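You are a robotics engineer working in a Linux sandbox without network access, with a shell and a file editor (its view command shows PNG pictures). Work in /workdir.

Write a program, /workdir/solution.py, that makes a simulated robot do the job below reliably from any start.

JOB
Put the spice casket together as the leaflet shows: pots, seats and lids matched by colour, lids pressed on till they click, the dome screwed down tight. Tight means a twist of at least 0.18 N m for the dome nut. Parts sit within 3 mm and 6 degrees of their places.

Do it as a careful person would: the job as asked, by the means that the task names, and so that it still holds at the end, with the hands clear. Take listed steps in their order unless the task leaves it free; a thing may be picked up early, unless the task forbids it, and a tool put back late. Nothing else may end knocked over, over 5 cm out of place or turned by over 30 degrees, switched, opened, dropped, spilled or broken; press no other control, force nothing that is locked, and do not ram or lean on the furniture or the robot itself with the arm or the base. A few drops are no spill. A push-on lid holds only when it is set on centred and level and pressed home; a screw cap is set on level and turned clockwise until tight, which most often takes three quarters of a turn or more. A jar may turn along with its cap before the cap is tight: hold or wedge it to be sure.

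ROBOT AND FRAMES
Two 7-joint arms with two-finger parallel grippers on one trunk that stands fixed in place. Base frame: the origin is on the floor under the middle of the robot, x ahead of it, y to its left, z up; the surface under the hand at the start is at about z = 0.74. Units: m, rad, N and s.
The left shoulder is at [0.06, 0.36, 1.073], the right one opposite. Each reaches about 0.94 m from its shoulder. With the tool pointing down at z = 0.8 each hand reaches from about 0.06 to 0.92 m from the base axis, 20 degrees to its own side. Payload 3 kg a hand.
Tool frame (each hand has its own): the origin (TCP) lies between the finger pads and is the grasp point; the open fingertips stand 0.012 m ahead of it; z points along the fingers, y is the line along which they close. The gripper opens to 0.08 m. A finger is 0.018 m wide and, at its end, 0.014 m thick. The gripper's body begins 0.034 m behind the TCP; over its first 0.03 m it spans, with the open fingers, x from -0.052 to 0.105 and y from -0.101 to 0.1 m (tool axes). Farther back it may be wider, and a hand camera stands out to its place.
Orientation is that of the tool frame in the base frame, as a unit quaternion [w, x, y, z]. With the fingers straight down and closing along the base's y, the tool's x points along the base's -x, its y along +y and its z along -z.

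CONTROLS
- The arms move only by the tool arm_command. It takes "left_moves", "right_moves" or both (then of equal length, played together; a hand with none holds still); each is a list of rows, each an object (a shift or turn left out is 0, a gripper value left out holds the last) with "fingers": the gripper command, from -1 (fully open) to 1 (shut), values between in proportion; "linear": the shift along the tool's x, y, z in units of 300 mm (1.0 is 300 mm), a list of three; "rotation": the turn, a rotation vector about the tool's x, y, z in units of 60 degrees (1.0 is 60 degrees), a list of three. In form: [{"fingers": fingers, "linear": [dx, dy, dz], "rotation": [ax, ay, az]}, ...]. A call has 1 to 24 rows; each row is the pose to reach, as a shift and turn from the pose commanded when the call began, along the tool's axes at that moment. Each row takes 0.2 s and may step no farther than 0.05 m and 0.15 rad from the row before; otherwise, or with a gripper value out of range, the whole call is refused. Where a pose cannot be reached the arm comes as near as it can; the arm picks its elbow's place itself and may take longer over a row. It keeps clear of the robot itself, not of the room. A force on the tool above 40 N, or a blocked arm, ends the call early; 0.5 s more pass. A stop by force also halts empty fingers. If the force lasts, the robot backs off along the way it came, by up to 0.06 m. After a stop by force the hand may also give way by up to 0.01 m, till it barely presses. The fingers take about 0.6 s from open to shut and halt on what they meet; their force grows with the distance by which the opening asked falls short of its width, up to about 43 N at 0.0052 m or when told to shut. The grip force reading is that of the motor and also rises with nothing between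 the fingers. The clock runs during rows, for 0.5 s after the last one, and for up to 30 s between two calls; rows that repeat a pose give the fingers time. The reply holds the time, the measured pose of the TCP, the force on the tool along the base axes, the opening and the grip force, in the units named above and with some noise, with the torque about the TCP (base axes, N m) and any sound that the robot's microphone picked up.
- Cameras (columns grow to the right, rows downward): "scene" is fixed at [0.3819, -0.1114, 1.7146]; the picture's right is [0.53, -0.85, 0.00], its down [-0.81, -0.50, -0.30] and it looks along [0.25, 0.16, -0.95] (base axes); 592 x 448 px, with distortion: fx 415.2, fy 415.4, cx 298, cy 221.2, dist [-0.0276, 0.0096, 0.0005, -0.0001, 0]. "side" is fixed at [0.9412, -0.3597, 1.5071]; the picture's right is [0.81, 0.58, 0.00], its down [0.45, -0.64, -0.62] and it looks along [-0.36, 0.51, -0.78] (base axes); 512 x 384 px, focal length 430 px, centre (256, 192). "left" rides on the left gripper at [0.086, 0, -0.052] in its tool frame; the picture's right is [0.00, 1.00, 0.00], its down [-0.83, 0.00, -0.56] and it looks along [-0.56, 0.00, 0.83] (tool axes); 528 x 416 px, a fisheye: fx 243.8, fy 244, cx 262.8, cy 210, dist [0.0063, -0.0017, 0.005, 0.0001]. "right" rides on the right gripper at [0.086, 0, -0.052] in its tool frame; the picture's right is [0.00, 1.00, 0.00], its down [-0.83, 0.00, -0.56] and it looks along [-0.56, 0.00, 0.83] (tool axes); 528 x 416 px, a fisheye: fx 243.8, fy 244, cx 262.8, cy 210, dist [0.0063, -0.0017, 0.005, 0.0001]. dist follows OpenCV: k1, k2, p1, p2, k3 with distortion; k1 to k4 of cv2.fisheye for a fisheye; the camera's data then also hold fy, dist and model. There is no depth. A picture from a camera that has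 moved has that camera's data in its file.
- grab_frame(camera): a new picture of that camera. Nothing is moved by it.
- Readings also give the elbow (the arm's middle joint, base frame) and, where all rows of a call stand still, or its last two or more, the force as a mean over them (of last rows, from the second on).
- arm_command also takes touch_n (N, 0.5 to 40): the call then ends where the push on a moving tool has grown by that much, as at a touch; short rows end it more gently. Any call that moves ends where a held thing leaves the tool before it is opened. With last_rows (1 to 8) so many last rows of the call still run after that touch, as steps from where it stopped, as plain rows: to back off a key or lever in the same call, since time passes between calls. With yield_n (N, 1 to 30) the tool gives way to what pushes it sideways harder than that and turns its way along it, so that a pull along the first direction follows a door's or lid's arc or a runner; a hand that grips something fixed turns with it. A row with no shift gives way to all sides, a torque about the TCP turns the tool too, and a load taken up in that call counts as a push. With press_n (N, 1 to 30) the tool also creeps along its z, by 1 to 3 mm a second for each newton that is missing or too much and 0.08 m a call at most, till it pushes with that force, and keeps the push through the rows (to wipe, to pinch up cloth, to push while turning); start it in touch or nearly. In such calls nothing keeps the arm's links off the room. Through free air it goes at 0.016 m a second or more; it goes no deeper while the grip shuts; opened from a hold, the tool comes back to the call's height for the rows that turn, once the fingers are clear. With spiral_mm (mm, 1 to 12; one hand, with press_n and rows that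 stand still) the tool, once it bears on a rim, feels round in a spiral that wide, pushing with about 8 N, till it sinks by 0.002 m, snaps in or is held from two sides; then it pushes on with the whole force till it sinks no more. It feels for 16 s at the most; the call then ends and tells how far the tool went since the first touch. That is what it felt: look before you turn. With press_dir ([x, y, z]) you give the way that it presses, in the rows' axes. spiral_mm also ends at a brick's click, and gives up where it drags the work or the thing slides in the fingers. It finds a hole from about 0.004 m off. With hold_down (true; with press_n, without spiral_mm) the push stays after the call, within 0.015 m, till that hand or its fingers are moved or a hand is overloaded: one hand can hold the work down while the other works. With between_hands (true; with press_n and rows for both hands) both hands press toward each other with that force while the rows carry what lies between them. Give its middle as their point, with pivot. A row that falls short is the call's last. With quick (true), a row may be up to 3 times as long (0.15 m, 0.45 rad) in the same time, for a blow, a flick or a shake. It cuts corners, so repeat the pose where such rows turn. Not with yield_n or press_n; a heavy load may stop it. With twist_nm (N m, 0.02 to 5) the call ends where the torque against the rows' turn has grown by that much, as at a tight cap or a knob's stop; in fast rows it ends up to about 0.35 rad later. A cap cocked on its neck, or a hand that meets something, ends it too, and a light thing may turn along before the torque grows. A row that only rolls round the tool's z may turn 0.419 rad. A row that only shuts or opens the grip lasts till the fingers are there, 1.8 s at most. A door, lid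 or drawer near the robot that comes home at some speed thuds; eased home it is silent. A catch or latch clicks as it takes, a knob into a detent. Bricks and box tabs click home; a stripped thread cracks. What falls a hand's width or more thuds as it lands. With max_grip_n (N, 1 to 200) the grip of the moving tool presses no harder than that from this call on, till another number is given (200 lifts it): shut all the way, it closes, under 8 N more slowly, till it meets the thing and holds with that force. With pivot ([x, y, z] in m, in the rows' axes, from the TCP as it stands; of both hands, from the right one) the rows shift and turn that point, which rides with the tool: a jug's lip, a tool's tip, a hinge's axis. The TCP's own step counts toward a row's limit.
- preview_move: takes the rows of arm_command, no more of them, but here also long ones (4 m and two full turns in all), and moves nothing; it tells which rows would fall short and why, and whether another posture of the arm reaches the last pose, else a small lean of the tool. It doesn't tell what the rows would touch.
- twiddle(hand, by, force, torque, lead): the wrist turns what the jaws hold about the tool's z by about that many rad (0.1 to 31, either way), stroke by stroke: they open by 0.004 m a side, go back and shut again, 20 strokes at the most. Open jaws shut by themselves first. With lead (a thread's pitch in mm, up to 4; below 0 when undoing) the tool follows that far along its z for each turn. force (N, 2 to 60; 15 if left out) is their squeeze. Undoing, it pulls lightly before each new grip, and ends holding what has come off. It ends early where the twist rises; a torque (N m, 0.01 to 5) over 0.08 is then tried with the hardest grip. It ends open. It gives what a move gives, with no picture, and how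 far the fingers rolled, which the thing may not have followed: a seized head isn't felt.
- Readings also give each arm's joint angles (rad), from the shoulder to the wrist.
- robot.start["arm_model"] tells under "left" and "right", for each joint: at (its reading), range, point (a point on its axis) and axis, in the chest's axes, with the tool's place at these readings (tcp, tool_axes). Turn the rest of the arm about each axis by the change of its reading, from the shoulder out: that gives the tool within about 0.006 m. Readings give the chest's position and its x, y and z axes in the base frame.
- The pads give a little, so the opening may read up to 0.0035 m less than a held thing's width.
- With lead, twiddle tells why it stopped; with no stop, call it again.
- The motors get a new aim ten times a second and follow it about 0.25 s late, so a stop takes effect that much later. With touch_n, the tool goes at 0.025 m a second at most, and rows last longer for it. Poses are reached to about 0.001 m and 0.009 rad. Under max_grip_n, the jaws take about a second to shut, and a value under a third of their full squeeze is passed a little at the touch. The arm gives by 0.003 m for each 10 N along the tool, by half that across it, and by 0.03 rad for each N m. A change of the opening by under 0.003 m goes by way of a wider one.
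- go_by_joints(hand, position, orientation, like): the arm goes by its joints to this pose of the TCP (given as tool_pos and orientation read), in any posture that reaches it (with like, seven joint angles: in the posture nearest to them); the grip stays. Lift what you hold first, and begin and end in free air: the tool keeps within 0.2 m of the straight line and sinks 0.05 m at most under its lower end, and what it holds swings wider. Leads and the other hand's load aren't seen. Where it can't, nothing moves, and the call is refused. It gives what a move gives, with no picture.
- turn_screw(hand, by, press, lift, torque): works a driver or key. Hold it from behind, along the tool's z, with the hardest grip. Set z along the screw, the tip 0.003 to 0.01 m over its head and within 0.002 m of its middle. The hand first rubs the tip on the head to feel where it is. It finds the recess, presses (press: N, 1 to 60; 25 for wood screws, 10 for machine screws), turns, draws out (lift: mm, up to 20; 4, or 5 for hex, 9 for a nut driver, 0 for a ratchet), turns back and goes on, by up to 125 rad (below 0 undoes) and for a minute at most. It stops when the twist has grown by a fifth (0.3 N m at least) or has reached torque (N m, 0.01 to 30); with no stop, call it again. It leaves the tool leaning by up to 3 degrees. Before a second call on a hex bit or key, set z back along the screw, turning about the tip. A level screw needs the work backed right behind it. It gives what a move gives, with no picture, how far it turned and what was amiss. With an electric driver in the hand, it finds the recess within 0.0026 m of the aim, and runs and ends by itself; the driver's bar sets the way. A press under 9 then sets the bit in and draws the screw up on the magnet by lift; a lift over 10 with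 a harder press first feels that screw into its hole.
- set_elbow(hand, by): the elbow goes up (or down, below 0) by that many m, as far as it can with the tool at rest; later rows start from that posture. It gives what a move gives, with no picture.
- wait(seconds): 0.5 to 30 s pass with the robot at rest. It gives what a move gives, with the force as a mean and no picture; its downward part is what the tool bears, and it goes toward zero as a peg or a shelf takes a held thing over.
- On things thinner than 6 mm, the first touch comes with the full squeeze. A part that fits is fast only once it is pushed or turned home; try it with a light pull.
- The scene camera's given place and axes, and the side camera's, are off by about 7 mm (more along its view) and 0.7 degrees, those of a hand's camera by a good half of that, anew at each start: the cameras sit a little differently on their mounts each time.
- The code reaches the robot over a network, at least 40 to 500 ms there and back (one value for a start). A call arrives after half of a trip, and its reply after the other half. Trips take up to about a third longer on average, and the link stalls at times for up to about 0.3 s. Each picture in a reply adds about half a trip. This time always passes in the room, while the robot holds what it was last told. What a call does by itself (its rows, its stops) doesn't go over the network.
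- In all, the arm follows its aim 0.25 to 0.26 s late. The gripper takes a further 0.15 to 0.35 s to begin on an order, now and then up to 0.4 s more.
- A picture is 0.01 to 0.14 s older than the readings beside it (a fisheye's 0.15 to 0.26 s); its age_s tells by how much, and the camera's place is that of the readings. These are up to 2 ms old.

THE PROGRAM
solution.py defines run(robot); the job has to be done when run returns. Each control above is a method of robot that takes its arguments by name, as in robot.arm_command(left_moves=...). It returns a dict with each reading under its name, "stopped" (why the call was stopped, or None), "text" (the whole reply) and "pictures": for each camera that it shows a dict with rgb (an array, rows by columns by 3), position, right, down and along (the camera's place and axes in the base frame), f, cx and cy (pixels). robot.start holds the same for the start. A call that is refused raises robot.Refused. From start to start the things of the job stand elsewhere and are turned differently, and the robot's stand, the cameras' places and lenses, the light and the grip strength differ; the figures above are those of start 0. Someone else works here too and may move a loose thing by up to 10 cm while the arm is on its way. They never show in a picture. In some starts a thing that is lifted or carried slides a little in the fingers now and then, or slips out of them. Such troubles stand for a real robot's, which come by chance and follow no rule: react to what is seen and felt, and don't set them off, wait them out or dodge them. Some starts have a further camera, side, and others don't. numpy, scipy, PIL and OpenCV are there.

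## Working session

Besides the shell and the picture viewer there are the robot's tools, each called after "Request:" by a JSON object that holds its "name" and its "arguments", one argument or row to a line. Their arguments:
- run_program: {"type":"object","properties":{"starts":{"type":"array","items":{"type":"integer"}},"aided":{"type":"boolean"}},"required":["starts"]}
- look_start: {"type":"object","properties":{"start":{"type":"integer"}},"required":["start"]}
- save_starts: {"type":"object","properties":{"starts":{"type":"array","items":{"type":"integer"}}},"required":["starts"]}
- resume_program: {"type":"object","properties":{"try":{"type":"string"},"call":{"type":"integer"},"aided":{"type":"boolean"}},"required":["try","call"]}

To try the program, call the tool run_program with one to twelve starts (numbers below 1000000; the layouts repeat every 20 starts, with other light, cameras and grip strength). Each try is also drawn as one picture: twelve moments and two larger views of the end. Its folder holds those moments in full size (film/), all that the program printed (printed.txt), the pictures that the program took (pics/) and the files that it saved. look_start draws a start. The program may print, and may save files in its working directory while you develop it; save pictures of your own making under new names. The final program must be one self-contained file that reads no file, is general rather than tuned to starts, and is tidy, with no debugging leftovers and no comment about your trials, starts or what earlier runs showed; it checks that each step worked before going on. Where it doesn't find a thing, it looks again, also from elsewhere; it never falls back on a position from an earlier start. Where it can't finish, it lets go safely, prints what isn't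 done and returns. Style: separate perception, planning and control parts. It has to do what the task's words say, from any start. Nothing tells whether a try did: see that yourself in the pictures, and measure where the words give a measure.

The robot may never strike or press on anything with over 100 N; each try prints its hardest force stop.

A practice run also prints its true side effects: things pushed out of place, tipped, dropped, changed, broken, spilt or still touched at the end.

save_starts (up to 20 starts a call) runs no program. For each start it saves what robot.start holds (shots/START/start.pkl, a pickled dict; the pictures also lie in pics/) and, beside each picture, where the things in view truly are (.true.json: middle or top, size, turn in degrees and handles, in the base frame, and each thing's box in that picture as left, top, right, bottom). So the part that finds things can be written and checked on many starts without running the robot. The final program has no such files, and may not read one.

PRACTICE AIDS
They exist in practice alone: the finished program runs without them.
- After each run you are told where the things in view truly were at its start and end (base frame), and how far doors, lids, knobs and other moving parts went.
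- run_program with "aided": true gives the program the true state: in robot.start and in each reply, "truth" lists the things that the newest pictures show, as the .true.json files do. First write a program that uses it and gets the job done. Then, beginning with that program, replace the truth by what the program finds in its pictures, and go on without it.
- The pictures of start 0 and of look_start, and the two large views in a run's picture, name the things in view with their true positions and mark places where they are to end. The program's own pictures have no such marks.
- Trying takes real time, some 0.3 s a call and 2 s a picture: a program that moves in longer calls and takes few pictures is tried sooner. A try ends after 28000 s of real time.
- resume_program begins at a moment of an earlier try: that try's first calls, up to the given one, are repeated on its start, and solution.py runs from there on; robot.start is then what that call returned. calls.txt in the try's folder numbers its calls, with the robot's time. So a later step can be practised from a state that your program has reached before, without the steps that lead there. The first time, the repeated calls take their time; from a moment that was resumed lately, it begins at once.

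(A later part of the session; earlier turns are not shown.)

```bash
cd /workdir && cat src/b_see.py src/b_sef.py
```

```text
# ======================================================================================
# Perception
# ======================================================================================

class View:
    """One picture of a hand's fisheye camera, with its pose and its maps of materials."""

    def __init__(self, picture, tool_pose, opening):
        self.rgb = np.asarray(picture["rgb"])
        u, _, vt = np.linalg.svd(np.column_stack([picture["right"], picture["down"], picture["along"]]))
        self.given_place, self.given_axes = np.array(picture["position"], float), u @ vt
        self.place, self.axes = self.given_place, self.given_axes
        self.focal = np.array([picture["f"], picture.get("fy", picture["f"])])
        self.centre = np.array([picture["cx"], picture["cy"]])
        self.bend = np.r_[np.asarray(picture["dist"], float)[3::-1], 1.0]
        self.given_pose = self.tool_pose = tool_pose
        self.opening = opening
        self.open = self._open_pixels()
        self.maps = None

    def develop(self, calibration):
        """Correct the camera's pose and sort the pixels into materials."""
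        self.place = self.given_place + self.given_axes @ calibration.mount[:3]
        self.axes = self.given_axes @ turn(calibration.mount[3:])
        self.place, self.tool_pose = self.place - UP * calibration.rise, self.given_pose.raised(-calibration.rise)
        self.open = self._open_pixels()
        self.maps = material_maps(self.rgb, calibration.board_rgb)
        return self

    def _image_radius(self, angle):
        return angle * np.polyval(self.bend, angle * angle)

    def project(self, points):
        q = (points - self.place) @ self.axes
        r = np.hypot(q[..., 0], q[..., 1]) + 1e-12
        scale = self._image_radius(np.minimum(np.arctan2(r, q[..., 2]), 1.6)) / r
        return q[..., :2] * scale[..., None] * self.focal + self.centre

    def camera_rays(self, pixels):
        m = (pixels - self.centre) / self.focal
        r = np.hypot(m[..., 0], m[..., 1]) + 1e-12
        angle = r
        for _ in range(6):
            angle = angle * r / self._image_radius(angle)
        return np.concatenate([m * (np.sin(angle) / r)[..., None], np.cos(angle)[..., None]], -1)

    def _open_pixels(self):
        """The pixels that show the room: inside the lens's circle and not covered by the hand."""
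        mask = np.zeros(self.rgb.shape[:2], np.uint8)
        cv2.circle(mask, tuple(int(c) for c in self.centre), int(1.1 * self.focal[0]), 1, -1)
        mask[:3] = mask[-3:] = mask[:, :3] = mask[:, -3:] = 0
        place, axes = self.tool_pose
        lattice = np.stack(np.meshgrid(*[np.linspace(0, 1, 4)] * 3), -1).reshape(-1, 3)
        palm = [((-0.021, y, -0.07), (0.023, y + 0.026, -0.033)) for y in np.arange(-0.104, 0.1, 0.026)]
        for lo, hi in np.r_[finger_boxes(self.opening), palm]:
            pixels = self.project(place + (lo + lattice * (hi - lo)) @ axes.T)
            cv2.fillConvexPoly(mask, cv2.convexHull(pixels.round().astype(np.int32)), 0)
        return cv2.erode(mask, np.ones((5, 5), np.uint8)) > 0

    @staticmethod
    def pick(image, pixels):
        """An image's values at the pixels nearest to these places."""
        return image[np.clip(pixels[..., 1] + 0.5, 0, image.shape[0] - 1).astype(int),
                     np.clip(pixels[..., 0] + 0.5, 0, image.shape[1] - 1).astype(int)]

    def shows(self, pixels):
        return self.pick(self.open, pixels)

    def materials(self, pixels):
        """How much each pixel looks like each material, from 0 to 1."""
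        return self.pick(self.maps, pixels) / np.float32(255)

    @staticmethod
    def along(image, pixels):
        """An image's values at a two-dimensional array of places between the pixels."""
        pixels = pixels.astype(np.float32)
        return cv2.remap(image, pixels[..., 0], pixels[..., 1], cv2.INTER_LINEAR).astype(np.float32)


def material_maps(rgb, board_rgb):
    """Sort pixels by hue and saturation; the blue board's colour stands for the light and the camera."""
    level = np.log(rgb / board_rgb + 0.1).astype(np.float32)
    redness, blueness = level[..., 0] - level[..., 1] - 0.155, level[..., 2] - level[..., 1] + 0.19
    light = level.mean(-1)
    hue, saturation = np.degrees(np.arctan2(blueness, redness)), np.hypot(redness, blueness)

    def near(red, blue, inner, outer):
        return ramp(np.hypot(redness - red, blueness - blue), outer, inner)

    def vivid(middle, spread, weak, strong):
        return ramp(np.abs((hue - middle + 180) % 360 - 180), spread + 12, spread - 12) * ramp(saturation, weak, strong)

    maps = {WOOD: near(0.175, -0.24, 0.06, 0.12) * ramp(light, -0.55, -0.35),
            BOARD: near(-0.155, 0.19, 0.06, 0.13) * ramp(light, -0.8, -0.55),
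            BRASS: vivid(-72, 36, 0.36, 0.62),
            RED: vivid(3, 38, 0.25, 0.7),
            GREEN: vivid(-145, 38, 0.15, 0.55),
            BLUE: vivid(125, 50, 0.29, 0.55),
            WHITE: near(0, 0, 0.07, 0.2) * ramp(light, -0.5, -0.15),
            GREY: near(0.03, -0.05, 0.1, 0.22),
            MIRROR: np.zeros_like(light)}
    return (255 * np.stack([maps[m] for m in sorted(maps)], -1)).astype(np.uint8)


def board_colour(views):
    """The board's colour in this camera: of the two commonest tints, wood and board, the bluer one."""
    pixels = np.vstack([v.rgb[v.open][::5] for v in views]).astype(float)
    level = np.log(pixels + 8)
    tint = level[:, [0, 2]] - level[:, [1]]
    edges = np.arange(-1, 1.001, 0.01)
    counts = ndimage.gaussian_filter(np.histogram2d(*tint.T, bins=(edges, edges))[0], 2.5)
    with_wood = counts * np.roll(counts, (-33, 43), (0, 1))
    peak = edges[list(np.unravel_index(with_wood.argmax(), counts.shape))]
    return np.median(pixels[np.linalg.norm(tint - peak, axis=1) < 0.06], 0)


# ---------------------------------------------------------------- camera mount from the pictures

def keypoints(view):
    grey = cv2.createCLAHE(2.0, (4, 4)).apply(cv2.cvtColor(view.rgb, cv2.COLOR_RGB2GRAY))
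    sift = cv2.SIFT_create(1500, contrastThreshold=0.015, enable_precise_upscale=True)
    points, words = sift.detectAndCompute(grey, view.open.astype(np.uint8))
    return view.camera_rays(np.array([k.pt for k in points])), np.sqrt(words / (words.sum(1, keepdims=True) + 1e-6))


def match_features(views):
    """For each feature that two pictures share: the pictures' numbers and its ray in each camera."""
    found = [keypoints(v) for v in views]
    matches = []
    for i, (rays_i, words_i) in enumerate(found):
        for j, (rays_j, words_j) in enumerate(found[:i]):
            likeness = words_i @ words_j.T
            best = likeness.argmax(1)
            distance = np.sqrt(np.maximum(2 - 2 * np.partition(likeness, -2, axis=1)[:, -2:], 0))
            sure = (distance[:, 1] < 0.82 * distance[:, 0]) & (likeness.argmax(0)[best] == np.arange(len(best)))
            matches.append((np.full(sure.sum(), i), np.full(sure.sum(), j), rays_i[sure], rays_j[best[sure]]))
    return [np.concatenate(column) for column in zip(*matches)]


@dataclass
class Calibration:
    mount: np.ndarray       # the camera's shift and turn on its mount, in its own axes
    rise: float             # how much higher than TABLE this arm finds the table
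    board_rgb: np.ndarray


def calibrate(views):
    """Find the mount that makes rays to the same features meet; each picture gets a little slack."""
    i, j, rays_i, rays_j = match_features(views)
    given_axes, given_places = np.array([v.given_axes for v in views]), np.array([v.given_place for v in views])
    stiffness = np.r_[np.full(6, 0.01), np.tile(np.repeat([1.5e-4, 3e-4], 3), len(views))] ** -2.0
    unknown, each = np.zeros(len(stiffness)), np.arange(len(i))
    for gate in (20, 12, 8, 5, 3, 2, 1.5, 1.2, 1, 1, 1):
        errors = unknown[:6] + unknown[6:].reshape(-1, 6)
        axes = given_axes @ turn(errors[:, 3:])
        places = given_places + np.einsum("nij,nj->ni", given_axes, errors[:, :3])
        a, b = np.einsum("nij,nj->ni", axes[i], rays_i), np.einsum("nij,nj->ni", axes[j], rays_j)
        base, normal, cosine = places[j] - places[i], np.cross(a, b), (a * b).sum(1)
        to_pixels = views[0].focal[0] / np.sqrt((np.cross(a, base) ** 2 + np.cross(b, base) ** 2).sum(1))
        miss = (normal * base).sum(1) * to_pixels
        depth = ((base * a).sum(1) - cosine * (base * b).sum(1)) / (1 - cosine ** 2 + 1e-9)
        points = places[i] + a * depth[:, None]
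        good = (np.abs(miss) < gate) & (depth > 0.08) & (depth < 1) & (points[:, 2] > TABLE - 0.15)
        slope = np.zeros((len(i), len(views), 2, 3))
        slope[each, i] = np.stack([-normal, np.cross(a, np.cross(b, base))], 1) @ axes[i]
        slope[each, j] = np.stack([normal, np.cross(b, np.cross(base, a))], 1) @ axes[j]
        slope = np.c_[slope.sum(1).reshape(-1, 6), slope.reshape(len(i), -1)] * to_pixels[:, None]
        weight = good / (1 + (3 * miss / gate) ** 2) / 0.4 ** 2
        unknown -= np.linalg.solve((slope.T * weight) @ slope + np.diag(stiffness),
                                   (slope.T * weight) @ miss + stiffness * unknown)
    heights = np.sort(points[good & (cosine < 0.97), 2])
    crowd = np.searchsorted(heights, heights + 0.003) - np.arange(len(heights))
    table = np.median(heights[crowd.argmax():crowd.argmax() + crowd.max()])
    return Calibration(unknown[:6], table - TABLE, board_colour(views))


# ---------------------------------------------------------------- fitting a shape to the pictures

def cast(things, origin, rays):
    """The distance to the first surface that each ray meets, and its material (-1 for none)."""
    depth, material = np.full(len(rays), np.inf), np.full(len(rays), -1)
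    for thing in things:
        local_origin, local_rays = (origin - thing.foot) @ thing.axes, rays @ thing.axes
        for piece in thing.pieces:
            to_middle = piece.middle - local_origin
            near = np.flatnonzero((local_rays @ to_middle) ** 2 > to_middle @ to_middle - 1.01 * piece.extent ** 2)
            if not len(near):
                continue
            (x, y, z), (dx, dy, dz) = local_origin - piece.offset, local_rays[near].T[:, :, None]
            dr, dh = np.diff(piece.r), np.diff(piece.z)
            # Along a segment, at the fraction s, the ray's point lies at (px + s qx, py + s qy).
            t0, t1 = (piece.z[:-1] - z) / (dz + 1e-12), dh / (dz + 1e-12)
            px, py, qx, qy = x + t0 * dx, y + t0 * dy, t1 * dx, t1 * dy
            a, b = qx * qx + qy * qy - dr * dr, px * qx + py * qy - piece.r[:-1] * dr
            with np.errstate(invalid="ignore", divide="ignore"):
                root = np.sqrt(b * b - a * (px * px + py * py - piece.r[:-1] ** 2))
                s = np.stack([(-b - root) / a, (-b + root) / a])
            t = t0 + s * t1
            t = np.where((s >= 0) & (s <= 1) & (t > 0), t, np.inf).min(0)
            segment, first = t.argmin(1), t.min(1)
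            closer = first < depth[near]
            depth[near[closer]], material[near[closer]] = first[closer], piece.material[segment[closer]]
    return depth, material


def contour_points(thing, eye, spacing):
    """Points and tangents on the thing's circles and on its silhouette lines as seen from `eye`."""
    points, tangents = [], []
    for piece in thing.pieces:
        for r, z in zip(piece.r, piece.z):
            count = min(int(2 * np.pi * r / spacing), 60)
            ring = heading(np.linspace(0, 2 * np.pi, count, endpoint=False) + 0.1)
            points.append(piece.offset + r * ring + z * UP)
            tangents.append(ring[:, [1, 0, 2]] * [-1, 1, 0])
        local_eye = (eye - thing.foot) @ thing.axes - piece.offset
        for r, z, dr, dz in zip(piece.r, piece.z, np.diff(piece.r), np.diff(piece.z)):
            cosine = (r + dr / dz * (local_eye[2] - z)) / np.hypot(*local_eye[:2]) if dz else 1
            count = min(int(np.hypot(dr, dz) / spacing + 0.5), 12)
            if abs(cosine) < 1 and count:
                s = (np.arange(count)[:, None] + 0.5) / count
                for side in heading(bearing(local_eye) + np.arccos(cosine) * np.array([-1, 1])):
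                    points.append(piece.offset + (r + s * dr) * side + (z + s * dz) * UP)
                    tangents.append(np.tile(dr * side + dz * UP, (count, 1)))
    return thing.point(np.vstack(points)), np.vstack(tangents) @ thing.axes.T


def match_edges(thing, view, others, search):
    """Find the thing's visible borders between materials in a picture, within `search` pixels.

    Returns each border point, its normal (pixels per metre), how far along the normal the picture
    shows that border (pixels), and how clear it is there (0 to 1).
    """
    pixel = np.linalg.norm(thing.middle - view.place) / view.focal[0]
    points, tangents = contour_points(thing, view.place, 3.5 * pixel)
    shown = view.shows(view.project(points))
    sight = points[shown] - view.place
    distance = np.linalg.norm(sight, axis=1)
    across = unit(np.cross(sight, tangents[shown])) * distance[:, None] / view.focal[0]

    def both_sides(things, pixels):
        rays = unit(np.vstack([sight - pixels * across, sight + pixels * across]))
        return (result.reshape(2, -1) for result in cast(things, view.place, rays))

    depth, material = both_sides([thing], 0.01)
    border = (material[0] != material[1]) & (depth.min(0) > distance - 0.002)
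    sight, distance, across = sight[border], distance[border], across[border]
    (own_depth, own), (other_depth, other) = both_sides([thing], 1.4), both_sides(others, 1.4)
    material = np.where(own_depth < other_depth, own, other)
    border = ((material[0] != material[1]) & (other_depth.min(0) > distance - 0.001)
              & ((material >= 0) & (material != MIRROR)).any(0))
    points, across, material = view.place + sight[border], across[border], material[:, border]
    if not len(points):
        return np.zeros((0, 3)), np.zeros((0, 3)), np.zeros(0), np.zeros(0)

    offsets = np.arange(-search - 3, search + 3.25, 0.5)
    middle = view.project(points)
    lines = middle[:, None] + offsets[:, None] * (view.project(points + across) - middle)[:, None]
    maps, each = view.along(view.maps, lines) / 255, np.arange(len(points))
    side = maps[each, :, material[1]] - maps[each, :, material[0]]
    step = (side[:, 9:-3] - side[:, 3:-9]) * view.shows(lines[:, 9:-3]) * view.shows(lines[:, 3:-9])
    best = (step * np.exp(-0.7 * (offsets[6:-6] / search) ** 2)).argmax(1)
    clarity = np.clip(step[each, best], 0, 1)

    # The border lies halfway between the colours on its two sides.
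    window = best[:, None] + 6 + np.arange(-4, 5)
    colours = view.along(view.rgb, lines)[each[:, None], window]
    colours -= 0.7 * colours.mean(-1, keepdims=True)
    change = colours[:, -2:].mean(1) - colours[:, :2].mean(1)
    rise = np.maximum(np.einsum("nkc,nc->nk", np.diff(colours, axis=1), change), 1e-6) ** 2
    shift = (rise * (offsets[window[:, :-1]] + 0.25)).sum(1) / rise.sum(1)
    return points, across / (across ** 2).sum(1, keepdims=True), shift, clarity


FREE = np.array([0.02, 0.02, 0.01, 0.4, 0.4, 0.4])
STANDING = np.array([0.02, 0.02, 1e-6, 1e-6, 1e-6, 0.4])
IN_PLACE = np.array([0.001, 0.001, 1e-6, 1e-6, 1e-6, 1e-6])
IN_HAND = np.array([0.003, 0.0003, 0.003, 0.01, 0.1, 0.01])


def fit(thing, views, others=(), freedom=FREE, frame=np.eye(3), searches=(7, 4, 2.5, 2.5)):
    """Move the thing until its borders lie on those in the pictures.

    `freedom` says how far it may be expected to shift along and turn about the axes of `frame`.
    """
    others = [o for o in others if o.name != thing.name]
    moved = np.zeros(6)
    for search in searches:
        points, normals, shift, clarity = map(np.concatenate, zip(*(match_edges(thing, v, others, search)
                                                                    for v in views)))
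        slope = np.c_[normals @ frame, np.cross(points - thing.middle, normals) @ frame]
        step = np.zeros(6)
        for scale in np.geomspace(search, max(0.5, search / 5), 6):
            weight = ramp(clarity, 0.15, 0.6) / (1 + ((shift - slope @ step) / scale) ** 2) ** 2
            step = np.linalg.solve((slope.T * weight) @ slope + np.diag(freedom ** -2.0),
                                   (slope.T * weight) @ shift - moved / freedom ** 2)
        moved += step
        axes = turn(frame @ step[3:]) @ thing.axes
        thing = thing.at(thing.middle + frame @ step[:3] - axes[:, 2] * thing.height / 2, axes)
        thing.support = np.sum((clarity > 0.3) & (np.abs(shift - slope @ step) < 1.2)) / (len(shift) + 10)
    return thing


# ---------------------------------------------------------------- finding things

def level_grid(low, high, step):
    x, y = np.meshgrid(np.arange(low[0], high[0], step), np.arange(low[1], high[1], step), indexing="ij")
    return np.stack([x, y, np.zeros_like(x)], -1)


def votes(views, points):
    """How much the pictures agree that each point shows each material."""
    total, count = 0, 1e-3
    for view in views:
        pixels = view.project(points)
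        weight = (view.shows(pixels) / ((points - view.place) ** 2).sum(-1))[..., None].astype(np.float32)
        total, count = total + weight * view.materials(pixels), count + weight
    return total / count


@dataclass
class Board:
    centre: np.ndarray
    axes: np.ndarray
    half: np.ndarray

    def depth(self, points):
        """How far inside the board's edge the points lie, seen from above; below 0 outside."""
        return (self.half - np.abs((points - self.centre) @ self.axes)[..., :2]).min(-1)

    def floor(self, points):
        return TABLE + BOARD_THICKNESS * (self.depth(points) > 0)

    def on_floor(self, points):
        return points + UP * (self.floor(points) - points[..., 2])[..., None]

    def surroundings(self, margin, step):
        """A grid of points on the board and on the table round it."""
        return self.on_floor(self.centre + level_grid(-self.half - margin, self.half + margin, step) @ self.axes.T)


def find_board(views):
    grid = level_grid((0.25, -0.7), (1.1, 0.8), 0.003) + UP * (TABLE + BOARD_THICKNESS)
    blue = ndimage.binary_opening(votes(views, grid)[..., BOARD] > 0.4, iterations=3)
    patches, count = ndimage.label(blue)
    sizes = np.bincount(patches.ravel(), minlength=2)[1:]
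    if sizes.max() * 0.003 ** 2 < 0.05:
        return None
    centre, size, degrees = cv2.minAreaRect(grid[patches == sizes.argmax() + 1][:, :2].astype(np.float32))
    return Board(np.r_[centre, TABLE], turn(UP * np.radians(degrees)), np.array(size) / 2 + BOARD_RIM)


def signs_of(thing):
    """What gives a thing away from afar: (material, its height, how widely it is spread)."""
    if thing.kind == "dome" or thing.covered:
        return [(BRASS, 0.080 + DOME_HOME * thing.covered, 0.009), (GREY, 0.040, 0.040)]
    if thing.kind == "dish":
        return [(material, 0.010, 0.040) for material in [BRASS, *COLOURS.values()]]
    materials = [BRASS] if thing.kind == "nut" else [BRASS, COLOURS[thing.colour]]
    return [(material, thing.height / 2, 0.6 * thing.radius) for material in materials]


def likely_spots(thing, views, others, board, count):
    step = 0.005
    grid = board.surroundings(0.22, step)
    shares = {height: votes(views, grid + UP * height) for _, height, _ in signs_of(thing)}
    vacant = np.ones(grid.shape[:2], bool)
    for other in others:
        vacant &= np.linalg.norm((grid - other.middle)[..., :2], axis=-1) > other.radius + 0.004
    score = np.prod([ndimage.gaussian_filter(shares[height][..., material] * vacant, spread / step)
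                     for material, height, spread in signs_of(thing)], 0)
    bare = votes(views, grid)[..., [WOOD, BOARD]].sum(-1)
    score *= (0.02 + ndimage.gaussian_filter(np.where(vacant, bare, 0.5), 1.5 * thing.radius / step)) ** 2
    peaks = vacant & (score == ndimage.maximum_filter(score, 7)) & (score > 0.03 * score.max())
    return grid[peaks][np.argsort(-score[peaks])[:count]]


def likeness(thing, view, others, shifts):
    """How well the picture shows the thing's patches of material, for each of these shifts of it."""
    sight = thing.middle - view.place
    disc = level_grid((-1, -1), (1.01, 1.01), 1 / 8).reshape(-1, 3)
    disc = disc[np.linalg.norm(disc, axis=1) <= 1] * (np.hypot(thing.radius, thing.height / 2) + 0.006)
    rays = unit(sight + disc @ swing(UP, unit(sight)).T)
    depth, material = cast([thing], view.place, rays)
    depth = np.where(material < 0, np.linalg.norm(sight), depth)
    seen = (cast(others, view.place, rays)[0] > depth) & (material != MIRROR)
    pixels = view.project(view.place + rays[seen] * depth[seen, None] + shifts[:, None])
    maps, shown, material = view.materials(pixels), view.shows(pixels), material[seen]
    own = [m for m in np.unique(material) if m >= 0]
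    value = np.where(material < 0, 1 - maps[..., own].max(-1, initial=0), maps[:, np.arange(len(material)), material])
    return sum(((value * shown)[:, material == m].sum(1) + 0.6) / (shown[:, material == m].sum(1) + 2)
               for m in np.unique(material)) / max(len(np.unique(material)), 1) + np.zeros(len(shifts))


def attitudes(thing, toppled):
    """The ways in which a thing may stand or lie."""
    if thing.kind == "dish" and not thing.covered:
        return [turn(UP * yaw) for yaw in np.arange(0, 2 * np.pi, np.pi / 8)]
    if not toppled or thing.kind in ("dish", "dome"):
        return [np.eye(3)]
    tilts = {"pot": (30, 90), "lid": (30, 135), "nut": (30, 90)}[thing.kind]
    return [np.eye(3), turn([np.pi, 0, 0])] + [turn(heading(way) * np.radians(tilt))
                                               for tilt in tilts for way in np.arange(0, 2 * np.pi, np.pi / 5)]


def best_views(thing, views, count):
    """The nearest pictures that show the thing."""
    points = thing.surface(thing.radius)
    worth = [view.shows(view.project(points)).mean() ** 2 / np.linalg.norm(view.place - thing.middle) for view in views]
    return [views[i] for i in np.argsort(worth)[::-1][:count]]


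def search(thing, views, others, board, toppled=False):
    """Look for the thing all over the board and round it; gives the best match, which may be poor."""
    reach = min(thing.radius, 0.024)
    shifts = level_grid((-reach, -reach), (reach + 1e-6, reach + 1e-6), reach / 6).reshape(-1, 3)
    guesses = []
    for spot in likely_spots(thing, views, others, board, 2 if thing.kind == "dish" else 5):
        near = best_views(thing.at(spot, np.eye(3)), views, 4)
        for axes in attitudes(thing, toppled):
            guess = thing.at(spot - axes[:, 2] * thing.height / 2, axes)
            guess = guess.at(guess.foot + UP * (spot[2] - guess.surface(0.02)[:, 2].min()))
            score = np.mean([likeness(guess, view, others, shifts) for view in near], 0)
            guesses.append((score.max(), guess.at(guess.foot + shifts[score.argmax()])))
    guesses = [guess for _, guess in sorted(guesses, key=lambda g: -g[0])[:4 if toppled else 2]]
    found = [fit(guess, best_views(guess, views, 6), others, searches=(7, 7, 4, 2.5, 2.5)) for guess in guesses]
    return max(found, key=lambda f: f.support, default=Thing(thing.name))


def find_clutter(views, things, board):
    """Points on whatever else stands about: the space through which no picture shows the floor."""
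    step = 0.007
    grid = board.surroundings(0.26, step)
    sights = []
    for view in views:
        bare = cv2.blur(view.maps[..., WOOD] + view.maps[..., BOARD], (3, 3)) > 130
        free_to = np.where(bare, 9, 0).astype(np.float32)
        for thing in things:
            cover = np.zeros(bare.shape, np.uint8)
            cv2.fillConvexPoly(cover, cv2.convexHull(view.project(thing.surface(0.01)).round().astype(np.int32)), 1)
            behind = np.linalg.norm(thing.middle - view.place) + np.hypot(thing.radius, thing.height / 2) + 0.005
            free_to = np.maximum(free_to, cv2.dilate(cover, np.ones((7, 7), np.uint8)) * np.float32(behind))
        sights.append(free_to * view.open)
    heights = np.arange(0.012, 0.11, step)
    solid = np.zeros((*grid.shape[:2], len(heights)), bool)
    standing = np.ones(grid.shape[:2], bool)
    for k, height in enumerate(heights):
        points = grid[standing] + UP * height
        seen_through = sum(view.pick(free_to, view.project(points)) > np.linalg.norm(points - view.place, axis=1)
                           for view, free_to in zip(views, sights))
        standing[standing] = seen_through < 2
        solid[..., k] = standing
    skin = solid & ~ndimage.binary_erosion(np.pad(solid, ((1, 1), (1, 1), (1, 0)), "edge"))[1:-1, 1:-1, 1:]
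    i, j, k = np.nonzero(skin)
    return grid[i, j] + UP * heights[k, None]
```

```bash
cd /workdir && cat src/b_seg.py dev/tail.py; cat dev/lib.py
```

```text
# ---------------------------------------------------------------- what is where

FOUND = 0.5     # the support from which a fit counts as a sighting


def right_way_round(pot, views):
    """A pot has the same outline from both ends; only at the open one does a rim stand out from the inside."""
    rings = np.multiply.outer([0.0155, 0.0165, 0.0195, 0.0205], heading(np.arange(0, 2 * np.pi, np.pi / 24)))
    evidence = 0
    for view in views:
        sight = view.place - pot.middle
        facing = unit(sight) @ pot.axis
        pixels = view.project(pot.point(rings + UP * pot.height * (facing > 0)))
        shown = view.shows(pixels).all(0)
        if abs(facing) > 0.4 and np.linalg.norm(sight) < 0.3 and shown.mean() > 0.5:
            level = np.log(view.along(view.rgb, pixels).mean(-1) + 10)[:, shown]
            contrast = np.median(np.abs(level[2:].max(0) - level[:2].mean(0)))
            evidence += np.sign(facing) * np.clip(np.log(contrast / 0.075 + 1e-6), -1, 1)
    return pot if evidence >= 0 else pot.at(pot.point(UP * pot.height), pot.axes * [1, -1, -1])


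def measure(thing, views, others, board):
    """Fit the thing afresh; it is taken to stand on the board or the table unless the pictures say otherwise."""
    free = fit(thing, views, others)
    start = free if free.support > FOUND else thing
    floor = TABLE + BOARD_THICKNESS * (board.depth(start.middle) > -thing.radius / 2)
    standing = fit(start.upright([*start.middle[:2], floor]), views, others, STANDING)
    best = standing if standing.support > free.support - (0.1 if free.tilt < 0.3 else 0.03) else free
    return right_way_round(best, views) if thing.kind == "pot" else best


def in_plain_view(thing, views, others):
    points = thing.surface(thing.radius / 2)
    for view in views:
        distance = np.linalg.norm(points - view.place, axis=1)
        unhidden = cast(others, view.place, unit(points - view.place))[0] > distance
        if distance.mean() < 0.3 and (unhidden & view.shows(view.project(points))).mean() > 0.8:
            return True
    return False


class Scene:
    """All that is known about the table."""

    def __init__(self, board):
        self.board = board
        self.loose = {}                     # the dish and the loose parts whose places are known
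        self.fitted = []                    # the names of the parts that are in the casket
        self.held = None                    # the part in the hand, as last seen
        self.clutter = np.zeros((0, 3))

    def home_of(self, name):
        dish = self.loose["dish"]
        return Thing(name, dish.point(home_offset(name)), dish.axes)

    def shape(self, name, without=None):
        """A loose thing where it was last seen; the dish comes with all that is fitted into it."""
        thing = copy.copy(self.loose.get(name) or Thing(name))
        if name == "dish":
            thing.pieces = pieces_of("dish", "") + [Thing(part).pieces[0].shifted(home_offset(part))
                                                    for part in self.fitted if part != without]
            thing.covered = "dome" in self.fitted
        return thing

    def others(self, name):
        known = [self.shape(other, without=name) for other in self.loose if other != name]
        return known + ([self.held] if self.held and self.held.name != name else [])

    def missing(self):
        return [name for name in PARTS if name not in [*self.loose, *self.fitted, self.held and self.held.name]]

    def due(self):
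        """The parts that are left of the first step that is not done."""
        return next(filter(None, ([name for name in step if name not in self.fitted] for step in STEPS)), [])

    def observe(self, views, closely=None):
        """Check each known thing in new pictures, measure the one named `closely`, and look for the missing."""
        for name in list(self.loose):
            thing, others = self.shape(name), self.others(name)
            if name == closely:
                self.loose[name] = measure(thing, views, others, self.board)
                unmoved = np.linalg.norm(self.loose[name].middle - thing.middle) < 0.003
                gone = self.loose[name].support < (0.7 * FOUND if unmoved else FOUND)
            else:
                gone = (in_plain_view(thing, views, others)
                        and fit(thing, views, others, FREE / 5, searches=(6, 3, 2.5)).support < 0.6 * FOUND)
            if gone:
                del self.loose[name]
        for toppled in (False, True):
            for name in self.missing():
                self._search(name, views, toppled)

    def _search(self, name, views, toppled):
        others = self.others(name)
        found = search(self.shape(name), views, others, self.board, toppled)
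        if found.support > FOUND:
            self.loose[name] = measure(found, best_views(found, views, 6), others, self.board)
            apart = np.linalg.norm((self.clutter - found.middle)[:, :2], axis=1)
            self.clutter = self.clutter[apart > found.radius + 0.005]

    def regard_grip(self, view, grip):
        """The grip as a picture shows it. The part can have slid or swung; changes of a millimetre are noise."""
        pose, others = view.tool_pose, self.others(grip.name)
        held = pose.carrying(grip)
        seen = fit(held, [view], others, IN_HAND, pose.axes, (12, 7, 4, 2.5, 2.5))
        change = np.linalg.norm(seen.point([[0, 0, 0], UP * seen.height]) - held.point([[0, 0, 0], UP * held.height]), axis=1)
        share = ramp(change.max(), 0.0015, 0.0035) * (seen.support > 0.6 * FOUND)
        self.held = seen.at(held.foot + share * (seen.foot - held.foot), turn(share * rotvec(seen.axes @ held.axes.T)) @ held.axes)
        return pose.grip_on(self.held)

    def regard_fitted(self, name, views):
        """A part of the casket as the pictures show it, starting from where it belongs."""
        return fit(self.home_of(name), views, self.others(name), IN_PLACE, searches=(4, 2.5, 2.5))

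    def in_place(self, name, views):
        seen = self.regard_fitted(name, views)
        return seen.support > 0.6 * FOUND and np.linalg.norm(seen.foot - self.home_of(name).foot) < 0.0028

    def obstacles(self, without=None):
        """Points on everything that the hand has to keep off."""
        edge = self.board.surroundings(0, 0.004).reshape(-1, 3)
        edge = edge[self.board.depth(edge) < 0.004] * [1, 1, 0] + UP * (TABLE + BOARD_THICKNESS)
        return np.vstack([self.clutter, edge] + [self.shape(name).surface() for name in self.loose if name != without])


# ---- development harness (not part of the final program)
import pickle, time, traceback
np.set_printoptions(suppress=True, linewidth=250, precision=1)
_LOG = open('log.txt', 'w'); _VIEWS = []; _TRUTH = {}; _CLOCK = [0]; _T0 = time.process_time()
_N = {'casket dish': 'dish', 'engraved dome': 'dome', 'dome nut': 'nut'}
for _c in COLOURS: _N[_c + ' spice pot'] = _c + ' pot'; _N[_c + ' pot lid'] = _c + ' lid'
def _log(*a): _LOG.write(f'{_CLOCK[0]:6.1f} ' + ' '.join(str(x) for x in a) + '\n'); _LOG.flush()
_print = print
def print(*a):
    _log('PRINT', *a)
    if 'in place' not in str(a[0]): _print(round(_CLOCK[0]), *a)
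class _Spy:
    def __init__(s, r): s.r = r; s.start = r.start; s.Refused = r.Refused; s.n = 0; s.last = r.start
    def __getattr__(s, name):
        def call(**k):
            r = getattr(s.r, name)(**k); s.n += 1; _CLOCK[0] = r.get('clock', _CLOCK[0])
            for t in r.get('truth') or []:
                if t['name'] in _N: _TRUTH[_N[t['name']]] = dict(t, when=s.n)
            if 'clock' in r and 'left_tool_pos' in r: s.last = r
            side = 'left' if 'left_moves' in k else 'right'
            extra = ' / '.join(l for l in r['text'].split('\n') if not l.startswith(('clock', 'left_', 'right_', 'chest', 'left joints', 'right joints', 'stops so far', 'stopped in')))
            if name == 'arm_command':
                rows = k[side + '_moves']
                _log(f'  #{s.n} {side[0]} {len(rows)}r', np.array(rows[-1]['linear']) * 300, (np.array(rows[-1]['rotation']) * 60).round().astype(int), {a: round(float(b), 2) for a, b in k.items() if 'moves' not in a and a != 'press_dir'} or '', '->', np.array(r[side + '_tool_pos']) * 1000, 'F', r[side + '_force'], 'Tz', r[side + '_ft_torque'][2], 'w', round(r[side + '_width'] * 1000, 1), r[side + '_grasp_force'], 'q', np.array(r[side + '_joint angles'])[[2, 4, 5, 6]], extra)
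            elif name == 'grab_frame':
                _VIEWS.append(dict(cam=k['camera'], tag='cal' if _JOB[0].planner is None else 'work', n=s.n, pic=r['pictures'][k['camera']], truth=r.get('truth'), read={a: b for a, b in s.last.items() if a not in ('truth', 'pictures', 'text')}))
                _log(f'  #{s.n} picture {len(_VIEWS) - 1}')
            elif name == 'twiddle': _log(f'  #{s.n} twiddle', k, np.array(r[k['hand'] + '_tool_pos']) * 1000, extra[:300])
            elif 'would fall short' in extra or 'heard' in extra: _log(f'  #{s.n}', name, extra[:300])
            if _CLOCK[0] > _MAXCLOCK or len(_VIEWS) > _MAXPICS: raise KeyboardInterrupt
            return r
        return call
def _desc(t):
    s = f'{t.name} {t.middle * 1000} tilt {np.degrees(t.tilt):.1f} sup {t.support:.2f}'
    if t.name in _TRUTH: T = _TRUTH[t.name]; s += f" | err {(t.middle - T['centre']) * 1000} true tilt {T['tilt']} (#{T['when']})"
    return s
def _wrap(cls, name, after=None, before=None):
    old = getattr(cls, name)
    def new(self, *a, **k):
        state = before(self, *a, **k) if before else None
        r = old(self, *a, **k)
        if after: after(self, r, state, *a, **k)
        return r
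    setattr(cls, name, new)
def _observed(s, r, old, views, closely=None):
    for n, t in s.loose.items():
        if old.get(n) is not t: _log('SEE', _desc(t))
    if s.missing(): _log('MISSING', s.missing())
_wrap(Scene, 'observe', _observed, lambda s, *a, **k: dict(s.loose))
_wrap(Scene, 'regard_grip', lambda s, r, st, v, g: _log('GRIP', _desc(s.held), 'moved', (r.middle - g.middle) * 1000, np.degrees(rotvec(r.axes @ g.axes.T)), 'foot', r.foot * 1000, 'pitch', round(np.degrees(np.arctan2(r.axis[0], -r.axis[2])), 1)))
_wrap(Scene, 'regard_fitted', lambda s, r, st, n, v: _log('FITTED', _desc(r), 'off home', (r.foot - s.home_of(n).foot) * 1000))
_wrap(Assembler, 'take', None, lambda s, c: _log('TAKE', c.grip.name, c.side, f'cost {c.cost:.1f} direct {c.direct} pitch {pitch_of(c.grip):.2f} z', c.pose.axes[:, 2] * 10, f'cpu {time.process_time() - _T0:.0f}'))
_wrap(Assembler, 'height_over', lambda s, r, st, h: _log(f'HEIGHT {r * 1000:.1f}'))
_wrap(Assembler, 'set_aside', None, lambda s: _log('ASIDE'))
_JOB = [None]; _RNG = [None]
#OPTS
_follow = Arm.follow; _DROPPED = {}
def _follow_dropping(self, poses, opening=None):
    job = _JOB[0]; g = job.grip
    if g and len(poses) >= 5 and _DROPPED.get(g.name, 0) < 1 and _RNG[0].random() < _DROP.get(g.kind, 0):
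        _DROPPED[g.name] = _DROPPED.get(g.name, 0) + 1
        k = _RNG[0].integers(max(int(len(poses) * _DROPFROM) - 2, 0), len(poses) - 1)
        if k > 16: _follow(self, poses[:k - 8]); poses = poses[k - 8:]; k = 8
        rows = self._rows((poses + [poses[-1]] * 3)[:k + 4])
        for r in rows[self.side + '_moves'][k:]: r['fingers'] = 1 - 2 * (g.span + 0.02) / 0.08
        self._note(self.robot.arm_command(**rows)); _log('DROP', g.name)
        raise Trouble('dropped on purpose ' + g.name)
    return _follow(self, poses, opening)
Arm.follow = _follow_dropping
_lower = Assembler.lower_in
def _lower_off(self, goal, home):
    off = _OFFSET * heading(_RNG[0].random() * 7); _log('LOWER', self.grip.name, 'offset', off * 1000)
    return _lower(self, Pose(goal.place + off, goal.axes), home)
Assembler.lower_in = _lower_off
def run(robot):
    _RNG[0] = np.random.default_rng(int(np.asarray(robot.start['pictures']['left']['rgb']).sum()))
    _JOB[0] = job = Assembler(_Spy(robot))
    try: job.run()
    except (Exception, KeyboardInterrupt): _log(traceback.format_exc()); _print(traceback.format_exc()[-700:])
    _print('fitted', len(job.scene.fitted) if job.scene else None, 'clock', _CLOCK[0], 'cpu', round(time.process_time() - _T0))
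    pickle.dump(_VIEWS, open('log.pkl', 'wb'))
    pickle.dump({s: a.calibration and vars(a.calibration) for s, a in job.arms.items()}, open('cal.pkl', 'wb'))
import sys,pickle,glob,time,os
exec(''.join(open(f).read() for f in sorted(glob.glob('/workdir/src/[abc]*.py'))))
np.set_printoptions(suppress=True,linewidth=220,precision=2)
def qmat(q): return Rotation.from_quat([q[1],q[2],q[3],q[0]]).as_matrix()
NAMES={'casket dish':'dish','engraved dome':'dome','dome nut':'nut'}
for c in COLOURS: NAMES[c+' spice pot']=c+' pot'; NAMES[c+' pot lid']=c+' lid'
def mkview(e):
    r=e['read']; s=e['cam']; return View(e['pic'],Pose(np.array(r[s+'_tool_pos']),qmat(r[s+'_orientation'])),r[s+'_width'])
def load(s,path=None):
    L=pickle.load(open(path,'rb')) if path else pickle.load(open(f'data/{s}.pkl','rb'))[0]
    L=[e for e in L if e['cam'] in('left','right')]; V=[mkview(e) for e in L]; f=f'data/cal{s}.pk'
    if not os.path.exists(f):
        pickle.dump({side:vars(calibrate([v for v,e in zip(V,L) if e['cam']==side and (e['tag']=='cal' or e['tag'].startswith(('hover','above')))])) for side in set(e['cam'] for e in L)},open(f,'wb'))
    C=pickle.load(open(f,'rb'))
    for v,e in zip(V,L): v.develop(Calibration(**C[e['cam']])); v.side=e['cam']
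    return L,V
def truth(L):
    T={}
    for e in L[::-1]:
        for t in e['truth']:
            if t['name'] in NAMES:
                th=Thing(NAMES[t['name']]); th.foot=np.array(t['centre'])-UP*th.height/2; th.true_tilt=t['tilt']; th.true_mid=np.array(t['centre'])
                if t['tilt']<2: th.foot[2]=t['foot_top_z'][0]
                if th.kind=='dish': th.axes=turn(UP*np.radians(t['yaw']+45))
                T[th.name]=th
    return T
STARTS=sorted(int(f[5:-4]) for f in glob.glob('data/*.pkl'))
PAL=np.array([(60,120,170),(160,130,100),(0,200,255),(0,0,255),(0,200,0),(255,60,0),(255,255,255),(90,90,90),(0,0,0)],float)
def classpic(v):
    m=v.maps/255.; m[...,GREY]*=1-m[...,WHITE]; im=np.clip(m@PAL,0,255).astype(np.uint8); im[~v.open]//=3; im[~v.open,2]+=60; return im[::-1,::-1]
def overlay(th,v,others=(),size=200,k=None):
    others=[o for o in others if o.name!=th.name]
    c=v.project(th.middle); R=1.25*np.hypot(th.radius,th.height/2)/np.linalg.norm(th.middle-v.place)*244; k=k or size/2/R
    M=np.array([[-k,0,size/2+k*c[0]],[0,-k,size/2+k*c[1]]]); im=cv2.warpAffine(np.ascontiguousarray(v.rgb[...,::-1]),M,(size,size),flags=cv2.INTER_CUBIC)
    im=np.clip(im*1.4,0,255).astype(np.uint8)
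    P,N,s,cl=match_edges(th,v,others,2.5)
    for p,n,a,b in zip(P,N,s,cl):
        u=M@np.r_[v.project(p),1]; w=M@np.r_[v.project(p+n/(n@n)*a),1]
        if b>0.3: cv2.line(im,tuple((u*16).astype(int)),tuple((w*16).astype(int)),(255,0,255),1,cv2.LINE_AA,4)
        cv2.circle(im,tuple((u*16).astype(int)),14,(255,255,0) if b>0.3 else (0,0,255),-1,cv2.LINE_AA,4)
    return im
def sheet(ims,cols,out='v/a.png'):
    ims=list(ims)
    while len(ims)%cols: ims.append(ims[0]*0)
    cv2.imwrite(out,np.vstack([np.hstack(ims[i:i+cols]) for i in range(0,len(ims),cols)]))
def label(im,t):
    im=np.ascontiguousarray(im); cv2.putText(im,t,(3,14),0,0.45,(0,255,255),1); return im
def loadrun(d):
    return pickle.load(open(f'runs/{d}/log.pkl','rb')), pickle.load(open(f'runs/{d}/cal.pkl','rb'))
def getview(L,C,i):
    v=mkview(L[i]); v.develop(Calibration(**C[L[i]['cam']])); return v
def crop(v,p,R,size=200):
    c=v.project(np.array(p)); r=R/np.linalg.norm(p-v.place)*244; k=size/2/r
    M=np.array([[-k,0,size/2+k*c[0]],[0,-k,size/2+k*c[1]]]); im=cv2.warpAffine(np.ascontiguousarray(v.rgb[...,::-1]),M,(size,size),flags=cv2.INTER_CUBIC)
    return np.clip(im*1.4,0,255).astype(np.uint8)
def things_of(e):
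    o={}
    for t in e['truth']:
        if t['name'] in NAMES:
            th=Thing(NAMES[t['name']]); th.foot=np.array([*t['centre'][:2],t['foot_top_z'][0]]); th.true_tilt=t['tilt']; th.true_mid=np.array(t['centre']); th.true_yaw=t['yaw']
            if th.kind=='dish': th.axes=turn(UP*np.radians(t['yaw']+45))
            o[th.name]=th
    return o
```

```bash
cd /workdir && for s in 53 62; do echo == $s; grep -n -B14 -m1 "would fall short" runs/013_start$s/log.txt | cut -c1-330; done; echo; tail -30 runs/013_start53/log.txt | cut -c1-250
```

```text
== 53
60- 118.3 LOWER white pot offset [-0.7 -1.9  0. ]
61- 120.5   #86 r 5r [ 9.  16.8 89.5] [0 0 0]  -> [590.3 124.7 820.5] F [0.6, 0.0, -0.8] Tz -0.01 w 43.5 22.4 q [ 0.6 -0.7  0.8 -2.4] 
62- 121.5   #87 r 2r [-1.6 -0.1 16.6] [0 0 0]  -> [591.1 124.6 802.6] F [-0.7, 0.3, -0.4] Tz -0.02 w 43.5 22.1 q [ 0.6 -0.8  0.8 -2.4] 
63- 123.2   #88 r 7r [-2.1  0.  18.9] [0 0 0] {'touch_n': 4.0} -> [590.8 125.2 793.1] F [0.5, 0.6, 0.1] Tz 0.0 w 43.5 21.7 q [ 0.6 -0.8  0.8 -2.4] 
64- 123.2 HEIGHT 0.3
65- 123.2 HEIGHT 0.3
66- 124.6   #89 r 2r [0. 0. 0.] [0 0 0]  -> [590.8 125.2 793.1] F [-0.1, 0.5, 0.4] Tz -0.01 w 57.4 0.1 q [ 0.6 -0.8  0.8 -2.4] 
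67- 125.6   #90 r 2r [  3.4  -0.1 -29.8] [0 0 0]  -> [590.8 124.7 822.5] F [-0.1, 0.6, -0.1] Tz -0.01 w 57.4 0.0 q [ 0.6 -0.7  0.8 -2.4] 
68- 127.0   #92 r 3r [-10.2 -17.2 -86.2] [0 0 0]  -> [565.2 132.1 907.6] F [0.0, -0.6, 0.1] Tz 0.03 w 57.4 0.0 q [ 0.7 -0.7  0.9 -2.4] 
69- 128.1   #94 picture 19
70- 128.1 FITTED white pot [592.3 126.6 776. ] tilt 0.0 sup 0.74 | err [ 0.3  0.6 -0. ] true tilt 0 (#94) off home [ 0.4 -0.5 -0. ]
71- 128.1 SEE dish [620.4 155.6 807. ] tilt 0.0 sup 0.84 | err [ 0.4  0.6 -0. ] true tilt 0 (#94)
72- 128.1 PRINT white pot: in place
73- 128.1 TAKE green pot left cost 1.4 direct True pitch -0.12 z [ 0.7 -0.9 -9.9] cpu 32
74: 128.1   #95 preview_move right hand would fall short: row 22, 23, 24 (row 22: joint 2, 7 at its end (1 is at the shoulder); short by 0.01 m and 2.217 rad; another posture of the arm reaches the last pose)
== 62
41- 112.2 SEE blue pot [508.  105.5 759. ] tilt 0.0 sup 0.71 | err [-0.   0.5  0. ] true tilt 0 (#72)
42- 112.2 SEE white pot [769.8  33.6 771. ] tilt 0.0 sup 0.81 | err [-0.2  0.6  0. ] true tilt 0 (#72)
43- 112.2 SEE red lid [496.9  35.7 751.5] tilt 0.0 sup 0.91 | err [-0.1  0.7  0.5] true tilt 0 (#72)
44- 112.2 SEE green lid [670.  120.6 763.5] tilt 0.0 sup 0.87 | err [0.  0.6 0.5] true tilt 0 (#72)
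45- 112.2 SEE blue lid [713.  -32.7 763.5] tilt 0.0 sup 0.64 | err [-0.   0.3  0.5] true tilt 0 (#72)
46- 112.2 SEE white lid [669.8  44.6 763.5] tilt 0.0 sup 0.65 | err [-0.2  0.6  0.5] true tilt 0 (#72)
47- 112.2 SEE nut [755.9 -96.2 755. ] tilt 0.0 sup 0.89 | err [-0.1  0.8 -0. ] true tilt 0 (#72)
48- 112.2 TAKE blue pot right cost 1.1 direct True pitch -0.12 z [-1.1 -0.5 -9.9] cpu 28
49- 141.3   #74 r 16r [-237.    53.7   41.9] [-32 -15  99]  -> [514.5 107.9 829.6] F [0.8, -1.2, 0.1] Tz -0.02 w 57.2 0.0 q [ 0.2 -0.1  0.9  0.4] 
50- 142.9   #76 picture 17
51- 142.9 SEE blue pot [507.9 106.  759. ] tilt 0.0 sup 0.80 | err [-0.1  1.   0. ] true tilt 0 (#76)
52- 145.6   #77 r 3r [ 0.1  0.9 26.6] [0 0 0]  -> [511.  107.6 803.5] F [0.2, 0.2, 1.0] Tz 0.03 w 57.2 0.2 q [ 0.1 -0.1  0.8  0.4] 
53- 147.8   #78 r 6r [ 0.1 -0.2 28.2] [0 0 0] {'touch_n': 5.0} -> [507.7 106.  776. ] F [0.2, 0.3, -0.1] Tz -0.01 w 57.2 0.0 q [ 0.1 -0.1  0.8  0.4] 
54- 150.2   #79 r 2r [0. 0. 0.] [0 0 0] {'max_grip_n': 200.0} -> [507.5 106.4 776.1] F [0.0, 0.7, 0.6] Tz -0.02 w 43.2 33.6 q [ 0.1 -0.1  0.8  0.4] 
55: 150.2   #80 preview_move right hand would fall short: row 19, 20, 21, 22, 23, 24 (row 19: joint 7 at its end (1 is at the shoulder); short by 0.001 m and 0.908 rad; another posture of the arm reaches the last pose)

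 128.1   #115 preview_move right hand would fall short: row 22, 23, 24 (row 22: joint 2, 7 at its end (1 is at the shoulder); short by 0.01 m and 2.217 rad; another posture of the arm reaches the last pose)
 128.1 TAKE green pot left cost 1.4 direct True pitch -0.12 z [ 0.7 -0.9 -9.9] cpu 60
 128.1   #116 preview_move right hand would fall short: row 22, 23, 24 (row 22: joint 2, 7 at its end (1 is at the shoulder); short by 0.01 m and 2.217 rad; another posture of the arm reaches the last pose)
 128.1 TAKE green pot left cost 1.4 direct True pitch -0.12 z [ 0.7 -0.9 -9.9] cpu 61
 128.1   #117 preview_move right hand would fall short: row 22, 23, 24 (row 22: joint 2, 7 at its end (1 is at the shoulder); short by 0.01 m and 2.217 rad; another posture of the arm reaches the last pose)
 128.1 TAKE green pot left cost 1.4 direct True pitch -0.12 z [ 0.7 -0.9 -9.9] cpu 62
 128.1   #118 preview_move right hand would fall short: row 22, 23, 24 (row 22: joint 2, 7 at its end (1 is at the shoulder); short by 0.01 m and 2.217 rad; another posture of the arm reaches the last pose)
 128.1 TAKE green pot left cost 1.4 direct True pitch -0.12 z [ 0.7 -0.9 -9.9] cpu 63
 128.1   #119 preview_move right hand would fall short: row 22, 23, 24 (row 22: joint 2, 7 at its end (1 is at the shoulder); short by 0.01 m and 2.217 rad; another posture of the arm reaches the last pose)
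 128.1 TAKE green pot left cost 1.4 direct True pitch -0.12 z [ 0.7 -0.9 -9.9] cpu 65
 128.1   #120 preview_move right hand would fall short: row 22, 23, 24 (row 22: joint 2, 7 at its end (1 is at the shoulder); short by 0.01 m and 2.217 rad; another posture of the arm reaches the last pose)
 128.1 TAKE green pot left cost 1.4 direct True pitch -0.12 z [ 0.7 -0.9 -9.9] cpu 66
 128.1   #121 preview_move right hand would fall short: row 22, 23, 24 (row 22: joint 2, 7 at its end (1 is at the shoulder); short by 0.01 m and 2.217 rad; another posture of the arm reaches the last pose)
 128.1 TAKE green pot left cost 1.4 direct True pitch -0.12 z [ 0.7 -0.9 -9.9] cpu 67
 128.1   #122 preview_move right hand would fall short: row 22, 23, 24 (row 22: joint 2, 7 at its end (1 is at the shoulder); short by 0.01 m and 2.217 rad; another posture of the arm reaches the last pose)
 128.1   #123 preview_move right hand would fall short: row 22, 23, 24 (row 22: joint 2, 7 at its end (1 is at the shoulder); short by 0.01 m and 2.217 rad; another posture of the arm reaches the last pose)
 128.1 Traceback (most recent call last):
  File "solution.py", line 1710, in run
    try: job.run()
         ~~~~~~~^^
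  File "solution.py", line 1626, in run
    self.park()
    ~~~~~~~~~^^
  File "solution.py", line 1323, in park
    self.go(sided_pose(self.arm.side, *PARK), FULL_OPENING)
    ~~~~~~~^^^^^^^^^^^^^^^^^^^^^^^^^^^^^^^^^^^^^^^^^^^^^^^^
  File "solution.py", line 1318, in go
    raise OutOfReach(f"the {arm.side} arm cannot get there")
<run_path>.OutOfReach: the right arm cannot get there
```

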